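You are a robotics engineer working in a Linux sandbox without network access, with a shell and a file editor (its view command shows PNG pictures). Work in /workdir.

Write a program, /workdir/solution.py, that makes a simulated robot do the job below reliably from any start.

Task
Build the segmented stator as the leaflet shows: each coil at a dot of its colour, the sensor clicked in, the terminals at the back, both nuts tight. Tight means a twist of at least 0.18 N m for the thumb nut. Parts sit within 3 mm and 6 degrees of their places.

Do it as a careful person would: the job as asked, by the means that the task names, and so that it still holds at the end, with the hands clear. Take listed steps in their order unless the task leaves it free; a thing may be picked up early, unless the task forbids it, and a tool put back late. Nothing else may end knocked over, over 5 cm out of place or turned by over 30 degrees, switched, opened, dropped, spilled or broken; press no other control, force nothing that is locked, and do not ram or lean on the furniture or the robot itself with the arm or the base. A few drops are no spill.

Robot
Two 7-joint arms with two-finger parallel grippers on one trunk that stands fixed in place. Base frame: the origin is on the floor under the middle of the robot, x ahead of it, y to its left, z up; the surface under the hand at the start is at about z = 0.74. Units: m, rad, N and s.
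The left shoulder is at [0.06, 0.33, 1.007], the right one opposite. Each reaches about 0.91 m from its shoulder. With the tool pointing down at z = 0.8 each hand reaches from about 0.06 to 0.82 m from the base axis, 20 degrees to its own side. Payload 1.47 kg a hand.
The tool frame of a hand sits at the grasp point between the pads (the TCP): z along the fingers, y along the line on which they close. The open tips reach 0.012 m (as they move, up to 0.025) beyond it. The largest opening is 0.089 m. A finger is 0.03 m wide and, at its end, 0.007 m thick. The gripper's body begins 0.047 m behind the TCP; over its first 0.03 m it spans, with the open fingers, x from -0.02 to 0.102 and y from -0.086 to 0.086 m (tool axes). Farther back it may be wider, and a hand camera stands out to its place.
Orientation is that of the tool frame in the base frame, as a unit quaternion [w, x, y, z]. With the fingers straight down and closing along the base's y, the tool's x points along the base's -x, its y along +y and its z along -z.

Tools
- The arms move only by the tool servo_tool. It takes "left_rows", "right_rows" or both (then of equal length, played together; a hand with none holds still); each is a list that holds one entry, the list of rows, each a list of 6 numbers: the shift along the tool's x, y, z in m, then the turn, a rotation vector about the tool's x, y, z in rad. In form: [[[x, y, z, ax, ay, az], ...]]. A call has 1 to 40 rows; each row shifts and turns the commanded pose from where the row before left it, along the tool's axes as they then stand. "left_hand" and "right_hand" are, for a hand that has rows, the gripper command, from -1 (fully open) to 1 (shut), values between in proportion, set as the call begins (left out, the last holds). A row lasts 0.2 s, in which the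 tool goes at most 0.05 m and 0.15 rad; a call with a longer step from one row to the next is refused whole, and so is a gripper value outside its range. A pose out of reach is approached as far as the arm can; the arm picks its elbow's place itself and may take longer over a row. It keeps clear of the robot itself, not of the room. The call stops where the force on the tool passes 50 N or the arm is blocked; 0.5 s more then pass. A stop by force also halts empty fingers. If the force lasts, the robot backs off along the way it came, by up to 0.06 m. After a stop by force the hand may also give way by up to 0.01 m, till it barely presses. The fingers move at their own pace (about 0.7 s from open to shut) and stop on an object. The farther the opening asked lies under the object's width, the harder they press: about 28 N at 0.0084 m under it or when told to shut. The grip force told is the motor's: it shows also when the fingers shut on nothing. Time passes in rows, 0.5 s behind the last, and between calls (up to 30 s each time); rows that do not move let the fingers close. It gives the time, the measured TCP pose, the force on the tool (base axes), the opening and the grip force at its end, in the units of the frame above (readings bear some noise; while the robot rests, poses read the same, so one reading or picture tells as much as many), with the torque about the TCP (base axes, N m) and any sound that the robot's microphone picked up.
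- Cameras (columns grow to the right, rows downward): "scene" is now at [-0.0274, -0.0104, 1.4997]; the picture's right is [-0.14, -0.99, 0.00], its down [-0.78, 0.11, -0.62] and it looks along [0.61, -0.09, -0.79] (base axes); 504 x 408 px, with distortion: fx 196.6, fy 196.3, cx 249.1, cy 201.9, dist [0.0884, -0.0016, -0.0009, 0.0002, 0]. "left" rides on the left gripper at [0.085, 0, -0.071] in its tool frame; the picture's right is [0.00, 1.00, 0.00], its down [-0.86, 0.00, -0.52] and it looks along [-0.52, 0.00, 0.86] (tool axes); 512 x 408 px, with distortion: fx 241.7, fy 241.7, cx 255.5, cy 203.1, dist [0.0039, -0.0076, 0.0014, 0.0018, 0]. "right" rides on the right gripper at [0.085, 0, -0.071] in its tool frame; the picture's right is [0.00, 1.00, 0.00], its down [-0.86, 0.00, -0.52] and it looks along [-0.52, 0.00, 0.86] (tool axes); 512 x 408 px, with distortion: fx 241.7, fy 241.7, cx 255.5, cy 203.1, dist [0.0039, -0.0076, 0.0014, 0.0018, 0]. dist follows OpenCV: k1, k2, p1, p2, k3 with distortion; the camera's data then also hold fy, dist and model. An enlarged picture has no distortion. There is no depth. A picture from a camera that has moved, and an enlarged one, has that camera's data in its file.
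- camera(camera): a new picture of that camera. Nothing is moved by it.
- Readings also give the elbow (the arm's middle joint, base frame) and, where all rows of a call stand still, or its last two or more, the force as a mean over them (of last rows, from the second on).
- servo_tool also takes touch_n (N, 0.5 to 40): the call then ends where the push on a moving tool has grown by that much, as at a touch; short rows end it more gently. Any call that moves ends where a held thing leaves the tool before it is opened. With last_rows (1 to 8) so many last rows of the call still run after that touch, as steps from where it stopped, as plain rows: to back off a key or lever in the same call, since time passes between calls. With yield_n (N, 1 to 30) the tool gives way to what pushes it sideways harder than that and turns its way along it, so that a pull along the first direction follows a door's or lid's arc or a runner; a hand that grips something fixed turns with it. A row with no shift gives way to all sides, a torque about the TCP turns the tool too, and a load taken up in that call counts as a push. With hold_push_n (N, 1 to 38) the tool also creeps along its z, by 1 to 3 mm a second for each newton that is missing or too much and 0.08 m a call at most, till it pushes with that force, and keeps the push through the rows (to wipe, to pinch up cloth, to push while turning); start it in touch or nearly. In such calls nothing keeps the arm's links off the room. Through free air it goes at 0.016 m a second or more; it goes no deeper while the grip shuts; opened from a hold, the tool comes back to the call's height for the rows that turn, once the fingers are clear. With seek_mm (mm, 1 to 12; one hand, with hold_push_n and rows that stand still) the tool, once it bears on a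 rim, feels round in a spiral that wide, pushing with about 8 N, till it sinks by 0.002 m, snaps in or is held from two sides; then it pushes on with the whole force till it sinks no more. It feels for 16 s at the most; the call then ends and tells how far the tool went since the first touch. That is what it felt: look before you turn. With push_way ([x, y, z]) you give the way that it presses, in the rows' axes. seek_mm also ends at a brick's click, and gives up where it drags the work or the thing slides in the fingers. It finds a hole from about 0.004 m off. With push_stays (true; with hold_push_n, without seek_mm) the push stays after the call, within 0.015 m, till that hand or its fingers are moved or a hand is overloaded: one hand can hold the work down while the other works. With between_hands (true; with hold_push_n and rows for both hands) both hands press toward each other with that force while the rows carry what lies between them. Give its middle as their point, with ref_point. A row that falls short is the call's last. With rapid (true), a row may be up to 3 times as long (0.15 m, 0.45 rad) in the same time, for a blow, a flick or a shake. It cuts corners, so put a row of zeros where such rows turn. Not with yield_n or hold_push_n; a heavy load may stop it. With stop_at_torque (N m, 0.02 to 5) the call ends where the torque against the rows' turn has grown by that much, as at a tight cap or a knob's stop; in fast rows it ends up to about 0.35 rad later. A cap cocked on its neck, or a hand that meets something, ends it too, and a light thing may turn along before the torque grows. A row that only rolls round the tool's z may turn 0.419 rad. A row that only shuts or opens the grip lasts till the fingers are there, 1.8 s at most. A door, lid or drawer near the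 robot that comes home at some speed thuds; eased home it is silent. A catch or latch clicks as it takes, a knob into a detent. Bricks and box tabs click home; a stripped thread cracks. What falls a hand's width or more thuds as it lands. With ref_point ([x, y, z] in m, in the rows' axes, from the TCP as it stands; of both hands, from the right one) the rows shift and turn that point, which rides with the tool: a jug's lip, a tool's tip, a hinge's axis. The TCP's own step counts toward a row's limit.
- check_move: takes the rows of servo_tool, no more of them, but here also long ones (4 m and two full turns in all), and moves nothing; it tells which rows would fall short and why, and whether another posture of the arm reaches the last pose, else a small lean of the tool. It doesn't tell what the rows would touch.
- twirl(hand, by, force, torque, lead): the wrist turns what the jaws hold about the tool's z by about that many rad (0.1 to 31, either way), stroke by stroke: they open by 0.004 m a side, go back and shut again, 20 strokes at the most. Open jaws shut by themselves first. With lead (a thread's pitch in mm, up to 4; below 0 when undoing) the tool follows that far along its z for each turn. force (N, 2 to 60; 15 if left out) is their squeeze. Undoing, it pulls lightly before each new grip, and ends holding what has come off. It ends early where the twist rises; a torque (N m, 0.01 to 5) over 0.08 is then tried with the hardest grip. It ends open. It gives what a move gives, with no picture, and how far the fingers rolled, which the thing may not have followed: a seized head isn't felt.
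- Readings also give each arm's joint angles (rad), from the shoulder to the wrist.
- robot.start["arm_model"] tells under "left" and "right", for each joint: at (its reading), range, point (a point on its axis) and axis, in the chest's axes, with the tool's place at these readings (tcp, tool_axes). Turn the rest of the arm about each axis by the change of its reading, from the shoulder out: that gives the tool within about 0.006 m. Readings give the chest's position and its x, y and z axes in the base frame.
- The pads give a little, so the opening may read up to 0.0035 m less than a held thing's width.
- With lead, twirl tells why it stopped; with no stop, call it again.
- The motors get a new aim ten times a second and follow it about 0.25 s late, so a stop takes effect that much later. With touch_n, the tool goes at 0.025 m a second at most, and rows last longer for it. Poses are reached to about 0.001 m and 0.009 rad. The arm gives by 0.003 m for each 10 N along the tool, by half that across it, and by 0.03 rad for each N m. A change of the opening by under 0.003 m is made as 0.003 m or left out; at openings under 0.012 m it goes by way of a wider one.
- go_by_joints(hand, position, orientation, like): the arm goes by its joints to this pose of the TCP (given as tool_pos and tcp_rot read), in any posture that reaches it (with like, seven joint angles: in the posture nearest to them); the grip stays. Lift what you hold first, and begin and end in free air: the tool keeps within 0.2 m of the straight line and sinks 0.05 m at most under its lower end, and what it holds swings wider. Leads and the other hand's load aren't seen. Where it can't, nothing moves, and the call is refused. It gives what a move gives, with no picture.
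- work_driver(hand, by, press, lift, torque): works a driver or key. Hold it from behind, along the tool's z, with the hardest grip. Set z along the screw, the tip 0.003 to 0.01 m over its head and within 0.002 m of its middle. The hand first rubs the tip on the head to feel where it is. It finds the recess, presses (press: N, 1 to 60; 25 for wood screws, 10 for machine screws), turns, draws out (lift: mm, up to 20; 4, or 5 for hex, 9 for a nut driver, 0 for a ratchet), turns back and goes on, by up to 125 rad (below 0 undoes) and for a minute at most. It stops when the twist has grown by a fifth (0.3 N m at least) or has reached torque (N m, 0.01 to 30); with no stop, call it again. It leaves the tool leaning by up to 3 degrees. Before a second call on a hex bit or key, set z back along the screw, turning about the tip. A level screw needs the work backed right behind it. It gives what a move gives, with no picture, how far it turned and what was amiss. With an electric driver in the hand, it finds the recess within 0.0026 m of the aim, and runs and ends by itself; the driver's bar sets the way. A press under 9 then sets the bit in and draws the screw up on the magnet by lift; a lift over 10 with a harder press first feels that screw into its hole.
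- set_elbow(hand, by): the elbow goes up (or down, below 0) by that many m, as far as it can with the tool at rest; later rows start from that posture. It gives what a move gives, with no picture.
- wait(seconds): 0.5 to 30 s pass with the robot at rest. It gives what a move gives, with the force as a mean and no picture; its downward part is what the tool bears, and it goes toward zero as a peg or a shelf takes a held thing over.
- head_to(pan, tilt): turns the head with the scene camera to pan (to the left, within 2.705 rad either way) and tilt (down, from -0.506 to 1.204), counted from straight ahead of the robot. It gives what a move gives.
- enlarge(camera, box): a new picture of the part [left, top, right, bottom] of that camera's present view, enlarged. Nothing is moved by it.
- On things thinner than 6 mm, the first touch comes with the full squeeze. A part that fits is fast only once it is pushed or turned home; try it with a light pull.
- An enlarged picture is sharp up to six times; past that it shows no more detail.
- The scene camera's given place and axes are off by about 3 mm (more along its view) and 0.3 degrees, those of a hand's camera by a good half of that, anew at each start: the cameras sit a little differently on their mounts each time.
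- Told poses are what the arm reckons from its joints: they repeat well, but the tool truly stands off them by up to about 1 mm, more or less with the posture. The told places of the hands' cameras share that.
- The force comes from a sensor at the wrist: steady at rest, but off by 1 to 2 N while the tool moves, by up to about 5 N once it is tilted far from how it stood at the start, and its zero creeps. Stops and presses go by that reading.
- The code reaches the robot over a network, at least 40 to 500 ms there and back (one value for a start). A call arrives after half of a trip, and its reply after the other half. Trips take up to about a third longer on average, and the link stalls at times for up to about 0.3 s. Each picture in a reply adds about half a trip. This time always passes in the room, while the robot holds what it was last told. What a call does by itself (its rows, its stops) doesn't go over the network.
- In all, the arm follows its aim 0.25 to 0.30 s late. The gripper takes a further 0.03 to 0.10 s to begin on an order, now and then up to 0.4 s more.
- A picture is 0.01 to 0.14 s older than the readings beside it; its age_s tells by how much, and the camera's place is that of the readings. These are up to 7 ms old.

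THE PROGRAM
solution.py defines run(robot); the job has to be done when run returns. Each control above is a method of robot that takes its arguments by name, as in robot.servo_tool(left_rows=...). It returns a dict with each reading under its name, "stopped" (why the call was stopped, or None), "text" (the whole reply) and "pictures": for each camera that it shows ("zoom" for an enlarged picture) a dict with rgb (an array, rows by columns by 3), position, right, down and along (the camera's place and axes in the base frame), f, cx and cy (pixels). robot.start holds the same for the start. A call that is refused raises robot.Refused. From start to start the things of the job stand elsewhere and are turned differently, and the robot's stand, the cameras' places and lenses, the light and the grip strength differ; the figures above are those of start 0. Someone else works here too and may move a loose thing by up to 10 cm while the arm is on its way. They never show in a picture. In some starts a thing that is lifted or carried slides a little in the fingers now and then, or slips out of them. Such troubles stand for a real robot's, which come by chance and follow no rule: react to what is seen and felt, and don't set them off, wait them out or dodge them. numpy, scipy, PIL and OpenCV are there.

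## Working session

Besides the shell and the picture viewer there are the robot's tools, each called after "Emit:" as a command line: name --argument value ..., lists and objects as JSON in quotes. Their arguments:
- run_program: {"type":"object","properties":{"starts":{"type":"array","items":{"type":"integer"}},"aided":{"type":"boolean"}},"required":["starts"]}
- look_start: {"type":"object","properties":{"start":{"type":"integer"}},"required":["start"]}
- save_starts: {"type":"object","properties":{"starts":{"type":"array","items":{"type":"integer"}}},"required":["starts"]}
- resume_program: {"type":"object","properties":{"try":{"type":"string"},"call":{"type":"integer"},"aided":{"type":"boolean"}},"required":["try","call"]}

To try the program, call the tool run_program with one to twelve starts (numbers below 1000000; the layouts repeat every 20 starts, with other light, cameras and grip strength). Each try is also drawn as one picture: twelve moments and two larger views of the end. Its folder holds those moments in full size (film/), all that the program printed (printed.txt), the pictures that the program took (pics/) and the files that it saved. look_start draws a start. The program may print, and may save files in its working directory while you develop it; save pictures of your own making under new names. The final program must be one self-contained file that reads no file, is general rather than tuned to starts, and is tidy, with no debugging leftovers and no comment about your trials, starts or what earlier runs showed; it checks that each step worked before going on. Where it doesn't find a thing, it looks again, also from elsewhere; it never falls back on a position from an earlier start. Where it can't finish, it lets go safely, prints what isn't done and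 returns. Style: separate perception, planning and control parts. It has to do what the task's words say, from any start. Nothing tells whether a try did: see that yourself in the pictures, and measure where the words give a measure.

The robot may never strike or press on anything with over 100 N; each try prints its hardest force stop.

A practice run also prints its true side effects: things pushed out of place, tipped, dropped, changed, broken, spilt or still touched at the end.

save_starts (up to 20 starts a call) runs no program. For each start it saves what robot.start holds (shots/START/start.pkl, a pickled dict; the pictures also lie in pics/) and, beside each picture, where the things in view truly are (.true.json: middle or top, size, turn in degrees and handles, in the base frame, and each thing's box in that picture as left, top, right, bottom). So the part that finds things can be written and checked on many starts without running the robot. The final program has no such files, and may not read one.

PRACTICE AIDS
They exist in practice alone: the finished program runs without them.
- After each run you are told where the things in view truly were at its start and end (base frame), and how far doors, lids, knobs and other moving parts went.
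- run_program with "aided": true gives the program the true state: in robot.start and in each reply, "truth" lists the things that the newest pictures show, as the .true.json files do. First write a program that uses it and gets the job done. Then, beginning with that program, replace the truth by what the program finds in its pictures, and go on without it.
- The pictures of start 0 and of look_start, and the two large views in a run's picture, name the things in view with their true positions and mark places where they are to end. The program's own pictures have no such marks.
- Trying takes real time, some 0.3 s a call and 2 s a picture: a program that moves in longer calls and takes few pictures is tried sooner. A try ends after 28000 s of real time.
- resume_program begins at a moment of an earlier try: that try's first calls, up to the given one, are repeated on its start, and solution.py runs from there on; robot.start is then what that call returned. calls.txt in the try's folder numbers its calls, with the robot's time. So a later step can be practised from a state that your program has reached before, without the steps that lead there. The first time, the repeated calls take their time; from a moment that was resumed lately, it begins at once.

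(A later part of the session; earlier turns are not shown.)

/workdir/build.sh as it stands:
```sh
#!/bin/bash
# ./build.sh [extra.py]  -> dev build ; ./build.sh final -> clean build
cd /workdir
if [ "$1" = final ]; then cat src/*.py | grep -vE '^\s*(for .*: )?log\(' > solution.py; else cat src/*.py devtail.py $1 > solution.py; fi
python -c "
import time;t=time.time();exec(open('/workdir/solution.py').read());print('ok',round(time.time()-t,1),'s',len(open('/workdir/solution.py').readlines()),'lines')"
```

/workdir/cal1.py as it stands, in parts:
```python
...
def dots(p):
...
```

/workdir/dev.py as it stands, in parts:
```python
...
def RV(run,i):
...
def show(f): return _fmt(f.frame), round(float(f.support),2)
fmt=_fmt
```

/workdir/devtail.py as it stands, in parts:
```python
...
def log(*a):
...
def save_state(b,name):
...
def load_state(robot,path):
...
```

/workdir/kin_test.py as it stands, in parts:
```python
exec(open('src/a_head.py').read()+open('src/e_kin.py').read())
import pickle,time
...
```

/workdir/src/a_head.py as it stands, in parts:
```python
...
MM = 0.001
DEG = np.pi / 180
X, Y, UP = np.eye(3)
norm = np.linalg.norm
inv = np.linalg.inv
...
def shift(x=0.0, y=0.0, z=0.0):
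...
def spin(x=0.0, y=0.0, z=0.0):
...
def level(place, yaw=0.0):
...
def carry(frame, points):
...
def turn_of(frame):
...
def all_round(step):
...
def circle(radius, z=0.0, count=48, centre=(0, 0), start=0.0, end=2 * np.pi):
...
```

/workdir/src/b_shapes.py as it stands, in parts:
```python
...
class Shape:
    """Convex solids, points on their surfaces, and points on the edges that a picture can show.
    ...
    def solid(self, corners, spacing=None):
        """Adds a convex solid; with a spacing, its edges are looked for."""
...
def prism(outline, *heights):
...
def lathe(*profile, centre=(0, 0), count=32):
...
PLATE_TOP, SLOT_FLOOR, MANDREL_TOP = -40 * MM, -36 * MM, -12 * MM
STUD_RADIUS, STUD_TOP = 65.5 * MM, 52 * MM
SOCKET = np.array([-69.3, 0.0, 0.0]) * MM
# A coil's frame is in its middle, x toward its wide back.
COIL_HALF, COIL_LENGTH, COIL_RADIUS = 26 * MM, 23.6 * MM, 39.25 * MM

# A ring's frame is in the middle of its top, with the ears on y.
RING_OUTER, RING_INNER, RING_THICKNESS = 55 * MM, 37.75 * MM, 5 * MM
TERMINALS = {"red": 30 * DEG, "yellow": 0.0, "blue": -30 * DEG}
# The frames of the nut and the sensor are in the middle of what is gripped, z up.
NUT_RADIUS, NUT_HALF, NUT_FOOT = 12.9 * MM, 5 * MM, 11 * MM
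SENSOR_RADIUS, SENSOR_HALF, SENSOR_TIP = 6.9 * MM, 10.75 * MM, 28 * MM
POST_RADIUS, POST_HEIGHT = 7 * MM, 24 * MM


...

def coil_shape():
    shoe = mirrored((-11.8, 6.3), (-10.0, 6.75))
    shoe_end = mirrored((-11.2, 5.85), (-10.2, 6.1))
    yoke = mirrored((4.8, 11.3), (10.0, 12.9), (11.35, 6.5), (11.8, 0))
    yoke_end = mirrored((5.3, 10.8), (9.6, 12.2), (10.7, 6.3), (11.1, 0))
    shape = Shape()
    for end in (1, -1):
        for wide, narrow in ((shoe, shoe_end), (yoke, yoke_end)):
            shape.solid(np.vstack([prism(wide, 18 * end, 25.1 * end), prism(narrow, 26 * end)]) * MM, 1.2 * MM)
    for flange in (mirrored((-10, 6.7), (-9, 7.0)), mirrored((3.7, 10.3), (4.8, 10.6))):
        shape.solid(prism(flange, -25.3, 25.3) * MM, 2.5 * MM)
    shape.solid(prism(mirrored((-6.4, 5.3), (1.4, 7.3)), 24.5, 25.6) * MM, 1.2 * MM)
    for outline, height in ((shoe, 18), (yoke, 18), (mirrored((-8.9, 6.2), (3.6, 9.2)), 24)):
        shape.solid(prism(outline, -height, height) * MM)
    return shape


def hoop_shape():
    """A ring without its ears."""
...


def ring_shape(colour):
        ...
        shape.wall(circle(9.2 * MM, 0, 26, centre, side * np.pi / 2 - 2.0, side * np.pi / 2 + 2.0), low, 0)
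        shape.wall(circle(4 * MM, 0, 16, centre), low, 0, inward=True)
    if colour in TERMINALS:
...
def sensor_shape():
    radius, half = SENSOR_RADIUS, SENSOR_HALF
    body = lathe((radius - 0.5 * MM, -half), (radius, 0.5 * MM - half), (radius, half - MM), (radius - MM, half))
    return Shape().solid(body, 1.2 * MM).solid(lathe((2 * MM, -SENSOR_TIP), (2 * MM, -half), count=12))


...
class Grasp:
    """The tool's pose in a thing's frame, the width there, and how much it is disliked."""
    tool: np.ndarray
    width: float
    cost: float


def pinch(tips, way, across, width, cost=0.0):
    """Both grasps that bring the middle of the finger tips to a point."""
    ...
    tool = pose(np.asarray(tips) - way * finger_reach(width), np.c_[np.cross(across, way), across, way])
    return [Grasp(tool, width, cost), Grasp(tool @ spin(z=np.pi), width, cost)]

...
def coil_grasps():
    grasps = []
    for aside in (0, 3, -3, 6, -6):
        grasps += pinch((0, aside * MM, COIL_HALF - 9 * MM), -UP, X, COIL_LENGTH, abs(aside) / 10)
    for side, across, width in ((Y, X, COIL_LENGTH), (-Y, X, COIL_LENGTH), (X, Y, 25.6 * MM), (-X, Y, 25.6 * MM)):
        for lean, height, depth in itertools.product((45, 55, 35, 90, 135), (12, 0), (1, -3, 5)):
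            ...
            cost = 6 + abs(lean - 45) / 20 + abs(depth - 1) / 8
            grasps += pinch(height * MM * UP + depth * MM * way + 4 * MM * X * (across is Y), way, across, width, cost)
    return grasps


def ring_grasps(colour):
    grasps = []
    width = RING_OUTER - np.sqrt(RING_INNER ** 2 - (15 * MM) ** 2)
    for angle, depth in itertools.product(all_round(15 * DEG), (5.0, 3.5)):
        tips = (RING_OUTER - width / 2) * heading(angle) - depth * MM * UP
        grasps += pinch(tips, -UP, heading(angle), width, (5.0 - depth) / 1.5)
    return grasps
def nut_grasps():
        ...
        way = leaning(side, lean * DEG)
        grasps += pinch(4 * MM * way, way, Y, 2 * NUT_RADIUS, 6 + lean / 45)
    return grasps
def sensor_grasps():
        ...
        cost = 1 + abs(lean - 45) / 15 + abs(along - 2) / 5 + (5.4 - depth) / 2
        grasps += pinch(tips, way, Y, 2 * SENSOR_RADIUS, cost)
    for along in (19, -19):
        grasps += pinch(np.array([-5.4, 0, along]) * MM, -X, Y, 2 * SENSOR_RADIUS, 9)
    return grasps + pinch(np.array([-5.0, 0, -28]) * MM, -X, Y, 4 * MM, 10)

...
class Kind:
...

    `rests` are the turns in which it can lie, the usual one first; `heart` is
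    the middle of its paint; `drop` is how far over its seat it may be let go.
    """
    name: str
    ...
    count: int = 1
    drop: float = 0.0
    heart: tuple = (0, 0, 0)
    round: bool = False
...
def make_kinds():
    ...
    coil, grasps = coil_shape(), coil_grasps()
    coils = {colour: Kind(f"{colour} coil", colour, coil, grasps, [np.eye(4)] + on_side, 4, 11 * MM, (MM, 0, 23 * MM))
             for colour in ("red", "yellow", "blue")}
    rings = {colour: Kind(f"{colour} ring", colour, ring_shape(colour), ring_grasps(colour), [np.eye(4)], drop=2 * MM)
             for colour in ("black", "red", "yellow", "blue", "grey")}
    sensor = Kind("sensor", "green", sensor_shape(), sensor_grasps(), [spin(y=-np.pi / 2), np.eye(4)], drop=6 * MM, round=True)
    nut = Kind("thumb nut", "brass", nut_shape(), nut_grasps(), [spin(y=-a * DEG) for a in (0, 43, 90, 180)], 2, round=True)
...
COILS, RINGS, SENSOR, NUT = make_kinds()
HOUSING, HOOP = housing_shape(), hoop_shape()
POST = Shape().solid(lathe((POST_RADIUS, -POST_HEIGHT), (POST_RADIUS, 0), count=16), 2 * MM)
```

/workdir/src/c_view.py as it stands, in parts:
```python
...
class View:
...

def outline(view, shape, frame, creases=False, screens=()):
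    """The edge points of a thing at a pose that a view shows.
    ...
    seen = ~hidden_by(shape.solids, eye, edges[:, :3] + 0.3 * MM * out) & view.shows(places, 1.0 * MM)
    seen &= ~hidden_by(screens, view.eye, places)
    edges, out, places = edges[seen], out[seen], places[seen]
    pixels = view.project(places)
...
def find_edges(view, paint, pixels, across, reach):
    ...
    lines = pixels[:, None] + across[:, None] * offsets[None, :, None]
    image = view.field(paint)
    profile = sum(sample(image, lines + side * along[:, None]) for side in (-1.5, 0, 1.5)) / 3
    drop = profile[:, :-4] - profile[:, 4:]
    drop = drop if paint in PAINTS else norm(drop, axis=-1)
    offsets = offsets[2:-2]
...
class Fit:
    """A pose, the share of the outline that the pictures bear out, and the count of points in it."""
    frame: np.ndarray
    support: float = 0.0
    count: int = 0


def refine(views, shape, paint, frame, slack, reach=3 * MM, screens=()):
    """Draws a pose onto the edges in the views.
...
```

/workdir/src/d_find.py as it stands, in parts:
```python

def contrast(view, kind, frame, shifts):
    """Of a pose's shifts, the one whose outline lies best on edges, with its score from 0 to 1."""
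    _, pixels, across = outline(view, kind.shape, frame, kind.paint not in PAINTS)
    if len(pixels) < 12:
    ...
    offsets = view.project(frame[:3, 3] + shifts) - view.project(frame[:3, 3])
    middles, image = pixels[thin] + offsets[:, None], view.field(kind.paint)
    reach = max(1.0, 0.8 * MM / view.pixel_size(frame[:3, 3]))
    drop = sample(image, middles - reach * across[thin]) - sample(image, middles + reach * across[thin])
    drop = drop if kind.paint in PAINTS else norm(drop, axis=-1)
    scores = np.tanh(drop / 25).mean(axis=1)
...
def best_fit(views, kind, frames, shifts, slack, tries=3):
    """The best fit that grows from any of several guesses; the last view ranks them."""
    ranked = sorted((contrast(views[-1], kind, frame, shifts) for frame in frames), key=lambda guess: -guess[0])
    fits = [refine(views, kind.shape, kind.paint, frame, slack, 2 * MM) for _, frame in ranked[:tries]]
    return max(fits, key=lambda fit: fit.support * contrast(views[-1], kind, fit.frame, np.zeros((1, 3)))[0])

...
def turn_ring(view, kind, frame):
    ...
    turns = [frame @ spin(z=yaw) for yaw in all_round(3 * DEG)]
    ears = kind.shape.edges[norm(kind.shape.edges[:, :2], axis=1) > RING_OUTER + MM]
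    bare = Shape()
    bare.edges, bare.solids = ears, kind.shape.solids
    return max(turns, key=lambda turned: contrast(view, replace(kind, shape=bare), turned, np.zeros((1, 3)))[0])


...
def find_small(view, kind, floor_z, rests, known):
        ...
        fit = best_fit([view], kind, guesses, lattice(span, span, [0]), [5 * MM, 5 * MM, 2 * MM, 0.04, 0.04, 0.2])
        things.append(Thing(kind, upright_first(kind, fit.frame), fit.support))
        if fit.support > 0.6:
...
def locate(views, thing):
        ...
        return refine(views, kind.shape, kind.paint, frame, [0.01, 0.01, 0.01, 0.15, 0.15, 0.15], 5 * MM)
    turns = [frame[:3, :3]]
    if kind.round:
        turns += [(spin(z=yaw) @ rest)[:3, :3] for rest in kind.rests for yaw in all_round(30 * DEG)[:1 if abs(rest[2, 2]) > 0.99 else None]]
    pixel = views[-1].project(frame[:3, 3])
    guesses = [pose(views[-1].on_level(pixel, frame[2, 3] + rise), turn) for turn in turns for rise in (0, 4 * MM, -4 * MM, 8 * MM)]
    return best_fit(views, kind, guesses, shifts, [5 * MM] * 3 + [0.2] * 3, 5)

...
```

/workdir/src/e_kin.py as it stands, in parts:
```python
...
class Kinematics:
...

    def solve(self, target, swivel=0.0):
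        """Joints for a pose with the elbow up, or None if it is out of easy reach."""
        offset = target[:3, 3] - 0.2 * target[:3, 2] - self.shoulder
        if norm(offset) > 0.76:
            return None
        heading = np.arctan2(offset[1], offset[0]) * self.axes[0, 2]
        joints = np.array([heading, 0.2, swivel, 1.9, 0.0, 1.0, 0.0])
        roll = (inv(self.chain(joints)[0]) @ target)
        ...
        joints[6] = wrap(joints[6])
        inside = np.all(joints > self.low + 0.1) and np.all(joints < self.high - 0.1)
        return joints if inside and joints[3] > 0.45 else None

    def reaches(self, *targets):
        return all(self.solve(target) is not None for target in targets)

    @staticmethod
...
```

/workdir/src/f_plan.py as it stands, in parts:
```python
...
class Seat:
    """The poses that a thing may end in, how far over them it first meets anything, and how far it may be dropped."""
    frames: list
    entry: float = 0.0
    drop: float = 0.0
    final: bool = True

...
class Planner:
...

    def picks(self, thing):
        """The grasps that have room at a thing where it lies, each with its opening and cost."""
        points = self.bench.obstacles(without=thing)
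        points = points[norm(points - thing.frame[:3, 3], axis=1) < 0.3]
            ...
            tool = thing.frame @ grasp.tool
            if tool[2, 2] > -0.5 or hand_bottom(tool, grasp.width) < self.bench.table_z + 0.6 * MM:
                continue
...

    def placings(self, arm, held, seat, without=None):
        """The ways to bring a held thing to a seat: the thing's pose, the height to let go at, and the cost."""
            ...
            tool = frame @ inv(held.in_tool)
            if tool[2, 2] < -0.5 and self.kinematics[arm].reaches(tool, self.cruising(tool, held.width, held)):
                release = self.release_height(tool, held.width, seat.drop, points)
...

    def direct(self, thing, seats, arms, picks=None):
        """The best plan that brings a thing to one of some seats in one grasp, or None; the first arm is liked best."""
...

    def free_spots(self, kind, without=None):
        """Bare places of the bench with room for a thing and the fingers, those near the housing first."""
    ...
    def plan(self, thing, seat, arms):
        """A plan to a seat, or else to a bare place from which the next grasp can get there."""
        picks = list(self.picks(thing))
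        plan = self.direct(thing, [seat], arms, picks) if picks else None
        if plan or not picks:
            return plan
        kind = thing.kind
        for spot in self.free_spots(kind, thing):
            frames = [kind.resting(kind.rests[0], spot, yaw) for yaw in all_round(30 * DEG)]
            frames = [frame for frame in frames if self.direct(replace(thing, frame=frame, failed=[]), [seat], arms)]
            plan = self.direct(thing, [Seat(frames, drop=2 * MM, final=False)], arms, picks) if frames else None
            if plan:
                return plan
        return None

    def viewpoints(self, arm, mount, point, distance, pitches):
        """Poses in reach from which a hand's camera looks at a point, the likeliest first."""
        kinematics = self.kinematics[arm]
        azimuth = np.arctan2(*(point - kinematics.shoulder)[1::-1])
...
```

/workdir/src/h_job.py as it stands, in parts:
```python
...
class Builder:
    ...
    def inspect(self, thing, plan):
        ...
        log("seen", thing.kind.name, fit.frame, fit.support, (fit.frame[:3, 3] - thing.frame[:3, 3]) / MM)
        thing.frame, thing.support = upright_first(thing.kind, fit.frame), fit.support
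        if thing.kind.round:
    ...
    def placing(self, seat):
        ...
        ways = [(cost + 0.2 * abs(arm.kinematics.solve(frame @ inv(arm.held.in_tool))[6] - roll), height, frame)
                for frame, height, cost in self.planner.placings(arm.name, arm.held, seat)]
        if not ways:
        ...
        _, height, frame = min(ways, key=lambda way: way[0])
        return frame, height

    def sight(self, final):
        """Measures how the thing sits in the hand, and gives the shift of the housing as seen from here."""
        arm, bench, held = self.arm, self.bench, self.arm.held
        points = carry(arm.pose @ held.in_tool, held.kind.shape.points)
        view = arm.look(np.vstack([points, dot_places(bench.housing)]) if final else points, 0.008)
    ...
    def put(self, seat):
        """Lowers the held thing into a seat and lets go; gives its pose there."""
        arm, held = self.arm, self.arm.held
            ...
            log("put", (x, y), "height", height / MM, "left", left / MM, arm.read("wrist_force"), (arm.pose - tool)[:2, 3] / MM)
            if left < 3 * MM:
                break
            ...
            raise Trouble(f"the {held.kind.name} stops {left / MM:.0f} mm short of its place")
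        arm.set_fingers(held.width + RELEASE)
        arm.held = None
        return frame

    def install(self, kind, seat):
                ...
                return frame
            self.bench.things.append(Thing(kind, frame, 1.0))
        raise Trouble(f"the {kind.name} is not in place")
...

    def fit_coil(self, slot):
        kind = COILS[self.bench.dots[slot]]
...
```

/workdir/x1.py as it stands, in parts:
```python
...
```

View /workdir/my/a.png

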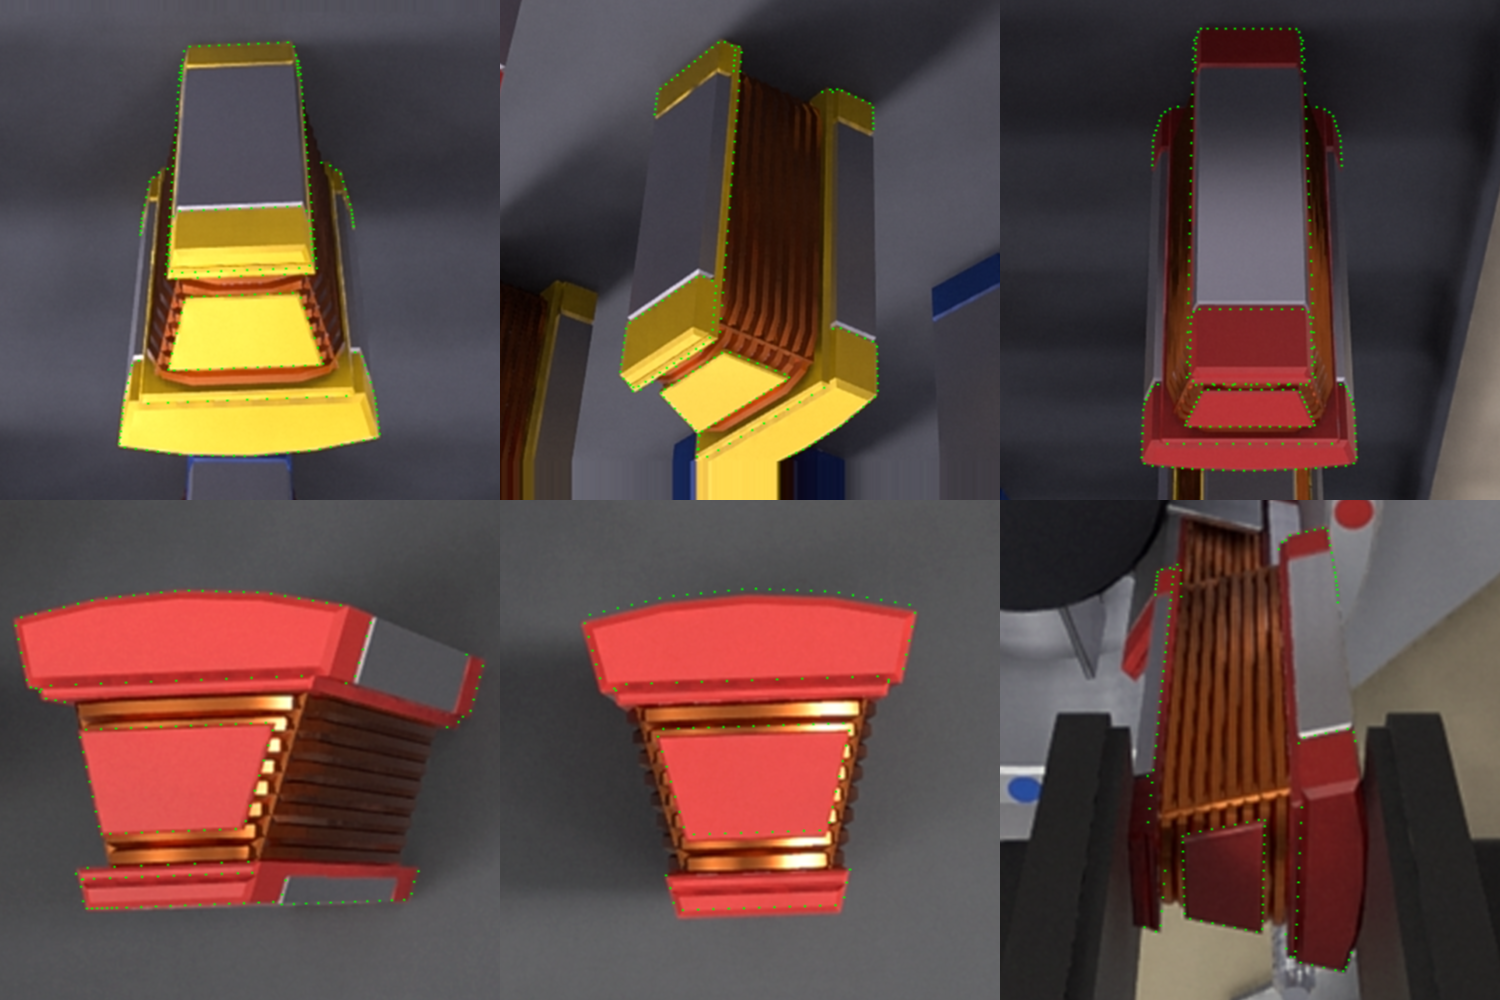

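```bash
cd /workdir && python - <<'E'
s=open('src/b_shapes.py').read()
a=s.index('def coil_shape'); b=s.index('def hoop_shape')
s=s[:a]+'''def coil_shape():
    """Painted caps, flanges and a label round the bare shoe, yoke and winding."""
    shoe = mirrored((-12.0, 6.4), (-9.85, 6.85))
    shoe_end = mirrored((-11.2, 5.9), (-9.85, 6.1))
    yoke = mirrored((4.95, 11.7), (10.3, 13.1), (11.6, 6.5), (12.0, 0))
    yoke_end = mirrored((5.25, 10.9), (9.8, 12.3), (10.8, 6.3), (11.2, 0))
    shape = Shape()
    for wide, narrow in ((shoe, shoe_end), (yoke, yoke_end)):
        shape.solid(np.vstack([prism(wide, 17.6, 25.2), prism(narrow, 26)]) * MM, 1.2 * MM)
        shape.solid(np.vstack([prism(wide, -22, -25.2), prism(narrow, -26)]) * MM, 1.2 * MM)
        shape.solid(prism(wide, -22, 17.6) * MM)
    for flange in (mirrored((-9.85, 6.9), (-9.0, 7.2)), mirrored((4.05, 10.45), (4.95, 10.75))):
        shape.solid(prism(flange, -25.6, 25.6) * MM, 2 * MM)
    shape.solid(prism(mirrored((-6.5, 5.45), (1.5, 7.55)), 24.7, 25.2) * MM, 1.2 * MM)
    return shape.solid(prism(mirrored((-8.3, 6.2), (3.9, 9.2)), -24, 24) * MM)


'''+s[b:]
s=s.replace("STUD_RADIUS, STUD_TOP = 65.5 * MM","STUD_RADIUS, STUD_TOP = 66 * MM").replace("26 * MM, 23.6 * MM, 39.25 * MM","26 * MM, 24 * MM, 39.5 * MM").replace("55 * MM, 37.75 * MM, 5 * MM","55.9 * MM, 38.2 * MM, 4 * MM")
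s=s.replace("12.9 * MM, 5 * MM, 11 * MM","12.8 * MM, 5 * MM, 11 * MM").replace("circle(4 * MM, 0, 16, centre), low","circle(3.9 * MM, 0, 16, centre), low")
s=s.replace('''    return Shape().solid(body, 1.2 * MM).solid(lathe((2 * MM, -SENSOR_TIP), (2 * MM, -half), count=12))
''','''    return Shape().solid(body, 1.2 * MM).solid(PIN_CORNERS)
''').replace("(radius - 0.5 * MM, -half), (radius, 0.5 * MM - half), (radius, half - MM), (radius - MM, half)","(radius - MM, -half), (radius, MM - half), (radius, half - MM), (radius - MM, half)")
s=s.replace('''POST_RADIUS, POST_HEIGHT = 7 * MM, 24 * MM
''','''PIN_CORNERS = lathe((1.9 * MM, -SENSOR_TIP), (1.9 * MM, -SENSOR_HALF), count=12)
POST_RADIUS, POST_HEIGHT = 7 * MM, 24 * MM
''')
s=s.replace("HOUSING, HOOP = housing_shape(), hoop_shape()","HOUSING, HOOP, PIN = housing_shape(), hoop_shape(), Shape().solid(PIN_CORNERS, MM)")
s=s.replace('''    """The tool's pose in a thing's frame, the width there, and how much it is disliked."""
    tool: np.ndarray
    width: float
    cost: float


def pinch(tips, way, across, width, cost=0.0):''','''    """The tool's pose in a thing's frame, the width there, its cost, and whether the thing can be fitted in it."""
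    tool: np.ndarray
    width: float
    cost: float
    fitting: bool


def pinch(tips, way, across, width, cost=0.0, fitting=True):''').replace("return [Grasp(tool, width, cost), Grasp(tool @ spin(z=np.pi), width, cost)]","return [Grasp(tool @ spin(z=roll), width, cost, fitting) for roll in (0, np.pi)]")
s=s.replace('''    for aside in (0, 3, -3, 6, -6):
        grasps += pinch((0, aside * MM, COIL_HALF - 9 * MM), -UP, X, COIL_LENGTH, abs(aside) / 10)
''','''    for aside, lean in itertools.product((0, 3, -3, 6, -6), (0, 8, -8)):
        tips = np.array([0, aside, 26 - (7.5 if lean else 9)]) * MM
        grasps += pinch(tips, leaning(Y, lean * DEG), X, COIL_LENGTH, abs(aside) / 10 + abs(lean) / 2)
''').replace("(X, Y, 25.6 * MM), (-X, Y, 25.6 * MM)","(X, Y, 26.2 * MM), (-X, Y, 26.2 * MM)").replace("way, across, width, cost)\n    return grasps\n\n\ndef ring","way, across, width, cost, False)\n    return grasps\n\n\ndef ring")
s=s.replace("(5.0, 3.5)):","(4.5, 3.3)):").replace("(5.0 - depth) / 1.5","4.5 - depth")
s=s.replace("2 * NUT_RADIUS, 6 + lean / 45)","2 * NUT_RADIUS, 6 + lean / 45, False)")
s=s.replace("-X, Y, 2 * SENSOR_RADIUS, 9)","-X, Y, 2 * SENSOR_RADIUS, 9, False)").replace("-X, Y, 4 * MM, 10)","-X, Y, 4 * MM, 10, False)").replace("2 * SENSOR_RADIUS, cost)","2 * SENSOR_RADIUS, cost, lean < 60 and abs(along - 2) < 6)")
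s=s.replace("4, 11 * MM, (MM","4, 12 * MM, (MM")
open('src/b_shapes.py','w').write(s)

s=open('src/f_plan.py').read()
a=s.index('    def direct('); b=s.index('    def free_spots')
s=s[:a]+'''    def direct(self, thing, seat, arms, picks):
        """The best plan that brings a thing to a seat in one grasp, or None; the first arm is liked best."""
        best = None
        for grasp, opening, cost in sorted(picks, key=lambda pick: pick[2]):
            tool = thing.frame @ grasp.tool
            held = Held(thing.kind, inv(grasp.tool), grasp.width)
            for order, arm in enumerate(arms if grasp.fitting or not seat.final else []):
                if best and cost + 2 * order >= best.cost - 0.2:
                    continue
                if self.kinematics[arm].reaches(tool, self.cruising(tool, opening)):
                    for _, _, more in self.placings(arm, held, seat, thing):
                        if best is None or cost + 2 * order + more < best.cost:
                            best = Plan(arm, grasp, opening, seat, cost + 2 * order + more)
        return best

'''+s[b:]
a=s.index('        picks = list(self.picks(thing))'); b=s.index('    def viewpoints')
s=s[:a]+'''        picks = list(self.picks(thing))
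        plan = self.direct(thing, seat, arms, picks)
        for spot in self.free_spots(thing.kind, thing) if picks and not plan else []:
            frames = [upright_first(thing.kind, thing.kind.resting(thing.kind.rests[0], spot, yaw)) for yaw in all_round(30 * DEG)]
            frames = [frame for frame in frames if self.goes_on(thing, frame, seat, arms)]
            plan = self.direct(thing, Seat(frames, drop=2 * MM, final=False), arms, picks) if frames else None
            if plan:
                break
        return plan

    def goes_on(self, thing, frame, seat, arms):
        """Whether a thing that is put down at a pose can be taken from there to a seat."""
        moved = Thing(thing.kind, frame, thing.support)
        return self.direct(moved, seat, arms, self.picks(moved, thing, fitting=True)) is not None

'''+s[b:]
s=s.replace('''    def picks(self, thing):''','''    def picks(self, thing, without=None, fitting=False):''').replace("obstacles(without=thing)","obstacles(without or thing)")
s=s.replace("            if tool[2, 2] > -0.5 or hand_bottom(tool, grasp.width) < self.bench.table_z + 0.6 * MM:","            if fitting > grasp.fitting or tool[2, 2] > -0.5 or hand_bottom(tool, grasp.width) < self.bench.table_z + 0.6 * MM:")
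s=s.replace("    def free_spots(self, kind, without=None):","    def free_spots(self, kind, without=None):")
open('src/f_plan.py','w').write(s)

s=open('src/c_view.py').read()
a=s.index('def refine(')
s=s[:a]+'''def refine(views, shape, paint, frame, slack, reach=3 * MM):
    """Draws a pose onto the edges in the views.

    `slack` is how far the pose may be off: along the base's three axes, then
    round them. All views but the last may slip a little, as the arm's reckoning does.
    """
    start, faint = frame, 5.0
    slack = np.r_[slack, np.full(2 * len(views) - 2, 0.3 * MM), 1e-6, 1e-6]
    slips = np.zeros((len(views), 2))
    fit = Fit(frame)
    for narrowing in (1.0, 1.0, 0.7, 0.5, 0.35, 0.25, 0.15, 0.1, 0.1):
        jacobians, gaps, weights, agreeing = [], [], [], []
        for number, view in enumerate(views):
            places, pixels, across = outline(view, shape, frame, paint not in PAINTS)
            if len(places) < 8:
                continue
            size = view.pixel_size(frame[:3, 3])
            span = max(2.5, narrowing * reach / size)
            gap, sharpness = find_edges(view, paint, pixels + slips[number] / size, across, span)
            arms = places @ frame[:3, :3].T
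            jacobian = np.zeros((len(places), len(slack)))
            for column, move in enumerate([*np.eye(3), *(np.cross(axis, arms) for axis in np.eye(3))]):
                jacobian[:, column] = np.sum((view.project(arms + frame[:3, 3] + 1e-5 * move) - pixels) * across, axis=1) / 1e-5
            jacobian[:, 6 + 2 * number:8 + 2 * number] = across / size
            jacobians.append(jacobian)
            gaps.append(gap)
            weights.append(np.clip((sharpness - faint) / (3 * faint), 0, 1) / (1 + (gap / (0.35 * span)) ** 2) ** 2)
            agreeing.append((sharpness > faint) & (np.abs(gap) < max(1.0, 0.35 * MM / size)))
        if not gaps:
            return Fit(frame)
        jacobian, gap, weight = np.vstack(jacobians), np.concatenate(gaps), 0.3 * np.concatenate(weights)
        drift = np.r_[frame[:3, 3] - start[:3, 3], turn_of(frame @ inv(start)), slips.ravel()]
        step = np.linalg.solve(jacobian.T * weight @ jacobian + np.diag(slack ** -2.0),
                               jacobian.T @ (weight * gap) - drift / slack ** 2)
        frame = pose(frame[:3, 3] + step[:3], spin(*step[3:6])[:3, :3] @ frame[:3, :3])
        slips += step[6:].reshape(-1, 2)
        fit = Fit(frame, min(np.concatenate(agreeing).mean(), agreeing[-1].mean() + 0.1))
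    return fit
'''
s=s.replace('''    """A pose, the share of the outline that the pictures bear out, and the count of points in it."""
    frame: np.ndarray
    support: float = 0.0
    count: int = 0
''','''    """A pose, and the share of the outline that the pictures bear out."""
    frame: np.ndarray
    support: float = 0.0
''').replace("def outline(view, shape, frame, creases=False, screens=()):","def outline(view, shape, frame, creases=False):").replace("    seen &= ~hidden_by(screens, view.eye, places)\n","")
open('src/c_view.py','w').write(s)

s=open('src/d_find.py').read()
s=s.replace('''def contrast(view, kind, frame, shifts):
    """Of a pose's shifts, the one whose outline lies best on edges, with its score from 0 to 1."""
    _, pixels, across = outline(view, kind.shape, frame, kind.paint not in PAINTS)''','''def contrast(view, shape, paint, frame, shifts=np.zeros((1, 3))):
    """Of a pose's shifts, the one whose outline lies best on edges, with its score from 0 to 1."""
    _, pixels, across = outline(view, shape, frame, paint not in PAINTS)''').replace("view.field(kind.paint)","view.field(paint)").replace("drop = drop if kind.paint in PAINTS","drop = drop if paint in PAINTS")
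s=s.replace("contrast(views[-1], kind, frame, shifts)","contrast(views[-1], kind.shape, kind.paint, frame, shifts)")
s=s.replace("    return max(fits, key=lambda fit: fit.support * contrast(views[-1], kind, fit.frame, np.zeros((1, 3)))[0])","    return max(fits, key=lambda fit: fit.support * contrast(views[-1], kind.shape, kind.paint, fit.frame)[0])")
s=s.replace('''    ears = kind.shape.edges[norm(kind.shape.edges[:, :2], axis=1) > RING_OUTER + MM]
    bare = Shape()
    bare.edges, bare.solids = ears, kind.shape.solids
    return max(turns, key=lambda turned: contrast(view, replace(kind, shape=bare), turned, np.zeros((1, 3)))[0])
''','''    ears = Shape()
    ears.edges, ears.solids = kind.shape.edges[norm(kind.shape.edges[:, :2], axis=1) > RING_OUTER + MM], kind.shape.solids
    return max(turns, key=lambda turned: contrast(view, ears, kind.paint, turned)[0])


def sighted(views, kind, fit):
    """The thing that a fit shows. The sensor's body looks alike from both ends, so its pin tells which way it lies."""
    frame = fit.frame
    if kind is SENSOR and abs(frame[2, 2]) < 0.7:
        frame = max(frame, frame @ spin(x=np.pi), key=lambda each: sum(contrast(view, PIN, "colour", each)[0] for view in views))
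    return Thing(kind, upright_first(kind, frame), fit.support)
''')
s=s.replace("things.append(Thing(kind, upright_first(kind, fit.frame), fit.support))","things.append(sighted([view], kind, fit))")
s=s.replace('''    turns = [frame[:3, :3]]
    if kind.round:''','''    turns = [frame[:3, :3]]
    fit = best_fit(views, kind, [frame], shifts, [5 * MM, 5 * MM, 2 * MM, 0.1, 0.1, 0.2])
    if fit.support > 0.75 and not kind.round:
        return fit
    if kind.round:''').replace("    return best_fit(views, kind, guesses, shifts, [5 * MM] * 3 + [0.2] * 3, 5)","    return max(fit, best_fit(views, kind, guesses, shifts, [5 * MM] * 3 + [0.2] * 3, 5), key=lambda each: each.support)")
open('src/d_find.py','w').write(s)
s=open('src/h_job.py').read()
s=s.replace("thing.frame, thing.support = upright_first(thing.kind, fit.frame), fit.support","thing.frame, thing.support = sighted(views, thing.kind, fit).frame, fit.support")
open('src/h_job.py','w').write(s)
E
cat > t3.py <<'E'
from dev import *
K=COILS['red']
for a,T in ((24,(0.4362,0.1595)),(27,(0.4355,0.218)),(30,(0.4376,0.2759))):
    v=[RV('012_start0',i) for i in (a,a+1,a+2)]
    f=locate(v[:2],Thing(K,level(T+(0.7689,),0.08),1)); print(show(f),[show(refine([x],K.shape,'red',f.frame,[.005]*3+[.2]*3)) for x in v[:2]])
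    e=v[2].tool@v[2].d['held'][1]; h=locate_held(v[2],K,e); print('  held',show(h),fmt(inv(e)@h.frame))
E
python t3.py; ./build.sh x1.py
```

```text
('<[436.3, 159.2, 769.2] y8.3 t0.4>', 0.85) [('<[436.2, 159.0, 769.3] y8.2 t0.4>', 0.87), ('<[436.3, 159.2, 769.2] y8.4 t0.3>', 0.83)]
  held ('<[634.7, 27.6, 840.7] y104.9 t0.4>', 0.7) <[0.2, -0.2, -0.8] y-0.1 t0.3>
('<[436.9, 217.1, 769.3] y5.3 t0.4>', 0.86) [('<[436.7, 217.2, 769.4] y5.2 t0.4>', 0.87), ('<[436.9, 217.3, 769.6] y5.6 t0.3>', 0.81)]
  held ('<[616.6, 18.4, 841.1] y134.6 t0.2>', 0.78) <[0.3, -0.1, -0.4] y-0.4 t0.4>
('<[436.9, 275.2, 769.7] y2.3 t0.1>', 0.92) [('<[437.4, 274.9, 770.2] y2.4 t0.2>', 0.88), ('<[437.4, 275.5, 769.9] y2.3 t1.4>', 1.0)]
  held ('<[653.5, -48.3, 836.9] y-75.0 t0.3>', 0.96) <[0.4, -0.3, -3.9] y0.0 t0.2>
ok 0.6 s 1680 lines
```

Emit:
run_program --starts '[0]'

```text
start 0: the program crashed; ended at 368 s after 189 calls; force stops 0; side effects: sg yellow3 is still touched; picture: runs/013_start0/film.png
truly, at the start (base frame, m): red coil segment middle [0.438, 0.334, 0.77], turned 0.0 degrees; red coil segment middle [0.437, 0.276, 0.77], turned 3.0 degrees; yellow coil segment middle [0.494, 0.333, 0.77], turned -3.0 degrees; yellow coil segment middle [0.493, 0.275, 0.77], turned 0.0 degrees; blue coil segment middle [0.55, 0.333, 0.77], turned -6.0 degrees; blue coil segment middle [0.549, 0.275, 0.77], turned -3.0 degrees; red coil segment middle [0.437, 0.218, 0.77], turned 6.0 degrees; red coil segment middle [0.437, 0.16, 0.77], turned 9.0 degrees; yellow coil segment middle [0.493, 0.217, 0.77], turned 3.0 degrees; yellow coil segment middle [0.493, 0.159, 0.77], turned 6.0 degrees; blue coil segment middle [0.549, 0.217, 0.77], turned 0.0 degrees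; blue coil segment middle [0.549, 0.159, 0.77], turned 3.0 degrees; black bus ring middle [0.514, -0.223, 0.756], turned -85.0 degrees; red bus ring middle [0.494, -0.413, 0.768], turned -129.0 degrees; yellow bus ring middle [0.682, -0.207, 0.768], turned -85.0 degrees; blue bus ring middle [0.726, -0.485, 0.762], turned 95.0 degrees
truly, at the end (base frame, m): red coil segment middle [0.674, -0.038, 0.778], turned -46.0 degrees; red coil segment middle [0.656, -0.049, 0.778], turned -75.0 degrees; yellow coil segment middle [0.494, 0.333, 0.77], turned -3.0 degrees; yellow coil segment middle [0.493, 0.275, 0.77], turned 0.0 degrees; blue coil segment middle [0.55, 0.333, 0.77], turned -6.0 degrees; blue coil segment middle [0.549, 0.275, 0.77], turned -3.0 degrees; red coil segment middle [0.617, 0.018, 0.778], turned 135.0 degrees; red coil segment middle [0.635, 0.028, 0.778], turned 105.0 degrees; yellow coil segment middle [0.493, 0.217, 0.77], turned 3.0 degrees; yellow coil segment middle [0.683, 0.0, 0.842], turned 15.0 degrees; blue coil segment middle [0.549, 0.217, 0.77], turned 0.0 degrees; blue coil segment middle [0.549, 0.159, 0.77], turned 3.0 degrees; black bus ring middle [0.514, -0.223, 0.756], turned -85.0 degrees; red bus ring middle [0.494, -0.413, 0.768], turned -129.0 degrees; yellow bus ring middle [0.682, -0.207, 0.768], turned -85.0 degrees; blue bus ring middle [0.726, -0.485, 0.762], turned 95.0 degrees
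Traceback (most recent call last):
  File "solution.py", line 1679, in run
    builder.fit_coil(slot)
    ~~~~~~~~~~~~~~~~^^^^^^
  File "solution.py", line 1614, in fit_coil
    frame = self.install(kind, lambda: Seat([self.bench.housing @ in_housing], 2 * COIL_HALF, kind.drop))
  File "solution.py", line 1586, in install
    frame = self.put(seat() if target.final else target)
  File "solution.py", line 1567, in put
    frame, height = self.placing(seat)
                    ~~~~~~~~~~~~^^^^^^
  File "solution.py", line 1537, in placing
    raise Trouble(f"the {arm.held.kind.name} can't be put in place as it is held")
<run_path>.Trouble: the yellow coil can't be put in place as it is held
```

```bash
cd /workdir && sed -n '23,200p' runs/013_start0/log.txt | cut -c1-170; ls -la --time-style=full-iso runs/013_start0/v0.pkl runs/013_start0/log.txt | cut -c30-
```

```text
[109 c60 v23] STATE prep
[118 c64 v25] seen red coil <[436.3, 159.1, 769.5] y8.5 t0.3> 0.8632 [0.64, -0.22, 0.35]
[126 c69 v25] grip red coil left 0.60 0.60 left 0.94 width 24.00 [0.4, -0.3, 0.2] [0.36, 0.08, 0.06, 2.45, -0.01, 0.61, 2.14]
[138 c73 v26] held 0.69 [0.41, 0.01, 0.43] [-0.37, -0.24, -0.19] 24.00 [0.2, 0.71, 0.42, 1.32, -0.3, 1.16, -2.23]
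[138 c73 v26] dots 9 [0.12, 0.11, -0.11] 0.02 0.03
[140 c74 v26] entry [-0.48, -0.34, 0.61]
[144 c75 v26] put (0, 0) height 0.00 left 0.32 [0.6, -0.2, -1.0] [0.06, 0.19]
[150 c79 v26] press -0.34 [-1.7, 0.8, 5.3] 
[160 c84 v28] seen red coil <[436.7, 217.2, 769.5] y5.5 t0.3> 0.8464 [2.21, -0.21, 1.39]
[168 c88 v28] grip red coil left 0.00 1.25 left 0.41 width 24.00 [0.1, -0.3, 0.3] [0.23, 0.03, 0.06, 2.51, -0.01, 0.61, 1.97]
[178 c92 v29] held 0.7744 [0.21, 0.11, 0.44] [-0.39, -0.11, 0.25] 24.00 [0.24, 0.69, 0.39, 1.36, -0.27, 1.15, -1.7]
[178 c92 v29] dots 9 [0.01, -0.03, -0.15] 0.01 0.03
[180 c93 v29] entry [-0.01, 0.45, 0.31]
[183 c94 v29] put (0, 0) height 9.00 left 1.01 [0.2, -0.2, -1.2] [0.33, 0.01]
[189 c98 v29] press -0.04 [-1.4, 0.8, 5.2] 
[204 c103 v31] seen red coil <[437.2, 275.2, 769.7] y2.4 t0.3> 0.8568 [0.6, -0.57, 1.02]
[217 c107 v31] grip red coil left 0.00 0.00 left 0.19 width 24.00 [0.0, -0.5, 0.4] [0.09, -0.01, 0.05, 2.56, 0.0, 0.59, 1.76]
[224 c111 v32] held 0.7500 [0.53, 0.21, 0.21] [-0.69, -0.46, -0.15] 24.00 [0.56, 0.73, 0.26, 1.44, -0.2, 0.98, 1.92]
[226 c112 v32] entry [0.3, -0.38, 0.31]
[227 c113 v32] put (0, 0) height 0.00 left 0.61 [0.1, -0.2, -1.2] [0.1, -0.4]
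[241 c121 v34] seen red coil <[525.4, -105.7, 765.4] y-30.0 t0.2> 0.8555 [0.36, -0.65, -0.47]
[248 c125 v34] grip red coil right 0.60 0.60 left -0.23 width 24.00 [0.2, 0.4, 0.3] [0.2, 0.4, 0.27, 2.02, -0.16, 0.74, -0.48]
[253 c129 v35] held 0.66 [-0.07, -0.36, 0.08] [-0.1, -0.09, -0.07] 24.00 [0.35, 0.77, 0.14, 1.18, -0.11, 1.2, 0.23]
[253 c129 v35] dots 7 [0.07, -0.12, 0.01] -0.00 0.04
[255 c130 v35] entry [0.62, -0.1, -0.2]
[259 c131 v35] put (0, 0) height 0.00 left 0.42 [-0.1, 0.3, -1.0] [0.02, 0.14]
[265 c135 v35] press -0.14 [-0.2, -0.8, 5.2] 
[281 c142 v37] seen red coil <[437.4, 333.4, 769.9] y-0.5 t0.2> 0.8679 [0.18, -0.57, 1.22]
[294 c146 v37] grip red coil left 0.00 0.00 left 0.29 width 24.00 [0.5, -0.2, 0.5] [-0.04, -0.02, 0.03, 2.57, 0.0, 0.59, 1.55]
[302 c150 v38] held 0.7744 [0.5, -0.03, 0.32] [-0.1, -0.39, -0.06] 24.00 [0.54, 0.74, 0.28, 1.44, -0.22, 1.0, 1.92]
[303 c151 v38] entry [0.72, -0.18, -0.01]
[305 c152 v38] put (0, 0) height 0.00 left 0.49 [-0.1, -0.1, -0.9] [0.23, -0.27]
[320 c160 v40] seen red coil <[525.5, -105.7, 765.2] y-29.8 t0.2> 0.8623 [0.45, -0.68, -0.6]
[327 c164 v40] grip red coil right 0.00 1.25 left 0.40 width 24.00 [0.7, 0.0, 0.3] [0.21, 0.39, 0.25, 2.04, -0.13, 0.73, -0.5]
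[332 c168 v41] held 0.7941 [0.27, -0.33, -0.09] [-0.09, 0.13, 0.04] 24.00 [0.34, 0.85, 0.19, 1.04, -0.15, 1.26, -0.27]
[332 c168 v41] dots 7 [0.05, 0.09, 0.0] 0.01 0.03
[334 c169 v41] entry [-0.23, -0.48, 0.09]
[337 c170 v41] put (0, 0) height 9.50 left -0.61 [0.2, 0.2, -1.0] [-0.32, -0.1]
[342 c174 v41] press -0.04 [-0.4, -0.4, 4.9] 
[354 c181 v43] seen yellow coil <[492.4, 158.9, 769.4] y5.4 t0.2> 0.8538 [0.15, 0.4, -0.11]
[361 c185 v43] grip yellow coil left 0.30 0.30 left -0.27 width 24.00 [0.2, -0.2, 0.4] [0.37, 0.22, -0.0, 2.26, -0.01, 0.66, 2.05]
[367 c189 v44] held 0.7669 [0.34, -0.1, 0.06] [-0.09, -0.39, -0.02] 24.00 [0.49, 1.0, -0.0, 0.77, 0.0, 1.37, 2.32]
[367 c189 v44] dots 9 [0.24, 0.05, -0.04] 0.01 0.03
42 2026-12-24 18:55:30.024846672 +0000 runs/013_start0/log.txt
43 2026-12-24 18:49:24.029988938 +0000 runs/013_start0/v0.pkl
```

```bash
cd /workdir && python - <<'E'
s=open('src/e_kin.py').read()
s=s.replace('''    def solve(self, target, swivel=0.0):
        """Joints for a pose with the elbow up, or None if it is out of easy reach."""''','''    def solve(self, target):
        """Joints for a pose with the elbow up, or None if it is out of reach."""''').replace("0.2, swivel, 1.9","0.2, 0.0, 1.9").replace("norm(offset) > 0.76","norm(offset) > 0.78")
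s=s.replace('''        inside = np.all(joints > self.low + 0.1) and np.all(joints < self.high - 0.1)
        return joints if inside and joints[3] > 0.45 else None
''','''        return joints if self.leeway(joints) > 0.03 else None

    def leeway(self, joints):
        """How far the joints are from their stops, and the elbow from being stretched."""
        return min((joints - self.low).min(), (self.high - joints).min(), (joints[3] - 0.3) / 3)
''').replace('''    def reaches(self, *targets):
        return all(self.solve(target) is not None for target in targets)
''','''    def reaches(self, *targets, leeway=0.15):
        return all(joints is not None and self.leeway(joints) > leeway for joints in map(self.solve, targets))
''').replace("heading = np.arctan2(offset[1]","azimuth = np.arctan2(offset[1]").replace("np.array([heading, 0.2","np.array([azimuth, 0.2")
open('src/e_kin.py','w').write(s)
s=open('src/f_plan.py').read()
s=s.replace("def placings(self, arm, held, seat, without=None):","def placings(self, arm, held, seat, without=None, leeway=0.15):").replace("reaches(tool, self.cruising(tool, held.width, held)):","reaches(tool, self.cruising(tool, held.width, held), leeway=leeway):")
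s=s.replace('''    """The poses that a thing may end in, how far over them it first meets anything, and how far it may be dropped."""
    frames: list
    entry: float = 0.0
    drop: float = 0.0
''','''    """The poses that a thing may end in, and three heights over them.

    At `entry` it first meets anything, up to `drop` it may be let go for want
    of room, and up to `proud` it may stop and still count as in.
    """
    frames: list
    entry: float = 0.0
    drop: float = 2 * MM
    proud: float = 3 * MM
''').replace("Seat(frames, drop=2 * MM, final=False)","Seat(frames, final=False)")
open('src/f_plan.py','w').write(s)
s=open('src/b_shapes.py').read()
s=s.replace('''    for aside, lean in itertools.product((0, 3, -3, 6, -6), (0, 8, -8)):
        tips = np.array([0, aside, 26 - (7.5 if lean else 9)]) * MM
        grasps += pinch(tips, leaning(Y, lean * DEG), X, COIL_LENGTH, abs(aside) / 10 + abs(lean) / 2)
''','''    for aside in (0, 3, -3, 6, -6):
        grasps += pinch((0, aside * MM, COIL_HALF - 9 * MM), -UP, X, COIL_LENGTH, abs(aside) / 10)
''')
s=s.replace('''    `rests` are the turns in which it can lie, the usual one first; `heart` is
    the middle of its paint; `drop` is how far over its seat it may be let go.
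''','''    `rests` are the turns in which it can lie, the usual one first, and `heart`
    is the middle of its paint.
''').replace("    drop: float = 0.0\n","").replace("4, 12 * MM, (MM","4, (MM").replace(", drop=2 * MM)",")").replace(" drop=6 * MM,","")
open('src/b_shapes.py','w').write(s)
s=open('src/h_job.py').read()
s=s.replace("self.planner.placings(arm.name, arm.held, seat)]","self.planner.placings(arm.name, arm.held, seat, leeway=0.03)]")
s=s.replace("if left < 3 * MM:","if left < seat.proud:")
s=s.replace('''        arm.set_fingers(held.width + RELEASE)
        arm.held = None
        return frame
''','''        return frame

    def let_go(self):
        self.arm.set_fingers(self.arm.held.width + RELEASE)
        self.arm.held = None
''').replace('"""Lowers the held thing into a seat and lets go; gives its pose there."""','"""Lowers the held thing into a seat, and gives its pose there."""')
s=s.replace('''            self.bench.things.append(Thing(kind, frame, 1.0))''','''            self.let_go()
            self.bench.things.append(Thing(kind, frame, 1.0))''')
a=s.index("    def fit_coil")
s=s[:a]+'''    def seat(self, in_housing, yaws=(0.0,), **heights):
        return lambda: Seat([self.bench.housing @ in_housing @ spin(z=yaw) for yaw in yaws], **heights)

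    def fit_coil(self, slot):
        in_housing = spin(z=SLOT_ANGLES[slot]) @ shift(COIL_RADIUS, 0, SLOT_FLOOR + COIL_HALF)
        frame = self.install(COILS[self.bench.dots[slot]], self.seat(in_housing, entry=2 * COIL_HALF, drop=11 * MM))
        self.let_go()
        self.press(carry(frame, COIL_HALF * UP), 8, 4 * MM)

    def fit_sensor(self):
        seat = self.seat(level(SOCKET + SENSOR_HALF * UP), all_round(30 * DEG), entry=SENSOR_TIP - SENSOR_HALF, drop=6 * MM, proud=8 * MM)
        frame = self.install(SENSOR, seat)
        self.let_go()
        self.press(carry(frame, SENSOR_HALF * UP), 30, 6 * MM)

    def fit_ring(self, colour):
        top = SLOT_FLOOR + 2 * COIL_HALF + RING_THICKNESS * (1 + list(RINGS).index(colour))
        yaws = [0.0] if colour in TERMINALS else [0.0, np.pi]
        self.install(RINGS[colour], self.seat(shift(z=top), yaws, entry=STUD_TOP - top + RING_THICKNESS))
        self.let_go()

    def fit_nut(self, side):
        seat = self.seat(shift(0, side * STUD_RADIUS, STUD_TOP + NUT_FOOT - 4 * MM), all_round(30 * DEG), entry=6 * MM, drop=0, proud=10 * MM)
        self.install(NUT, seat)
        arm = self.arm
        for _ in range(6):
            reply = self.link.call("twirl", hand=arm.name, by=31, force=15, torque=0.25, lead=1.0)
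            log("twirl", arm.pose, reply["stopped"], reply["text"].split("head pan")[1])
            if reply["stopped"]:
                break
        arm.aim, arm.held = arm.pose, None


def run(robot):
    builder = Builder(robot)
    builder.prepare()
'''
open('src/h_job.py','w').write(s)
E
cat > x1.py <<'E'
def steps(b):
    out=[('coil%d'%s,b.fit_coil,s) for c in COILS for s in range(12) if b.bench.dots[s]==c]
    return out+[('sensor',lambda _:b.fit_sensor(),0)]+[(c,b.fit_ring,c) for c in RINGS]+[('nut%d'%s,b.fit_nut,s) for s in (1,-1)]
def run(robot):
    if FROM:
        b=load_state(robot,'/workdir/runs/%s/state_%s.pkl'%FROM); todo=steps(b); todo=todo[[n for n,_,_ in todo].index(FROM[1]):]
    else:
        b=Builder(robot); b.prepare(); todo=steps(b)
    for n,f,a in todo:
        b.rise(); b.arm.go(rest=1); save_state(b,n); f(a)
    b.go_to(PARKS[b.arm.name])
FROM=None
E
./build.sh x1.py
```

```text
ok 0.7 s 1714 lines
```

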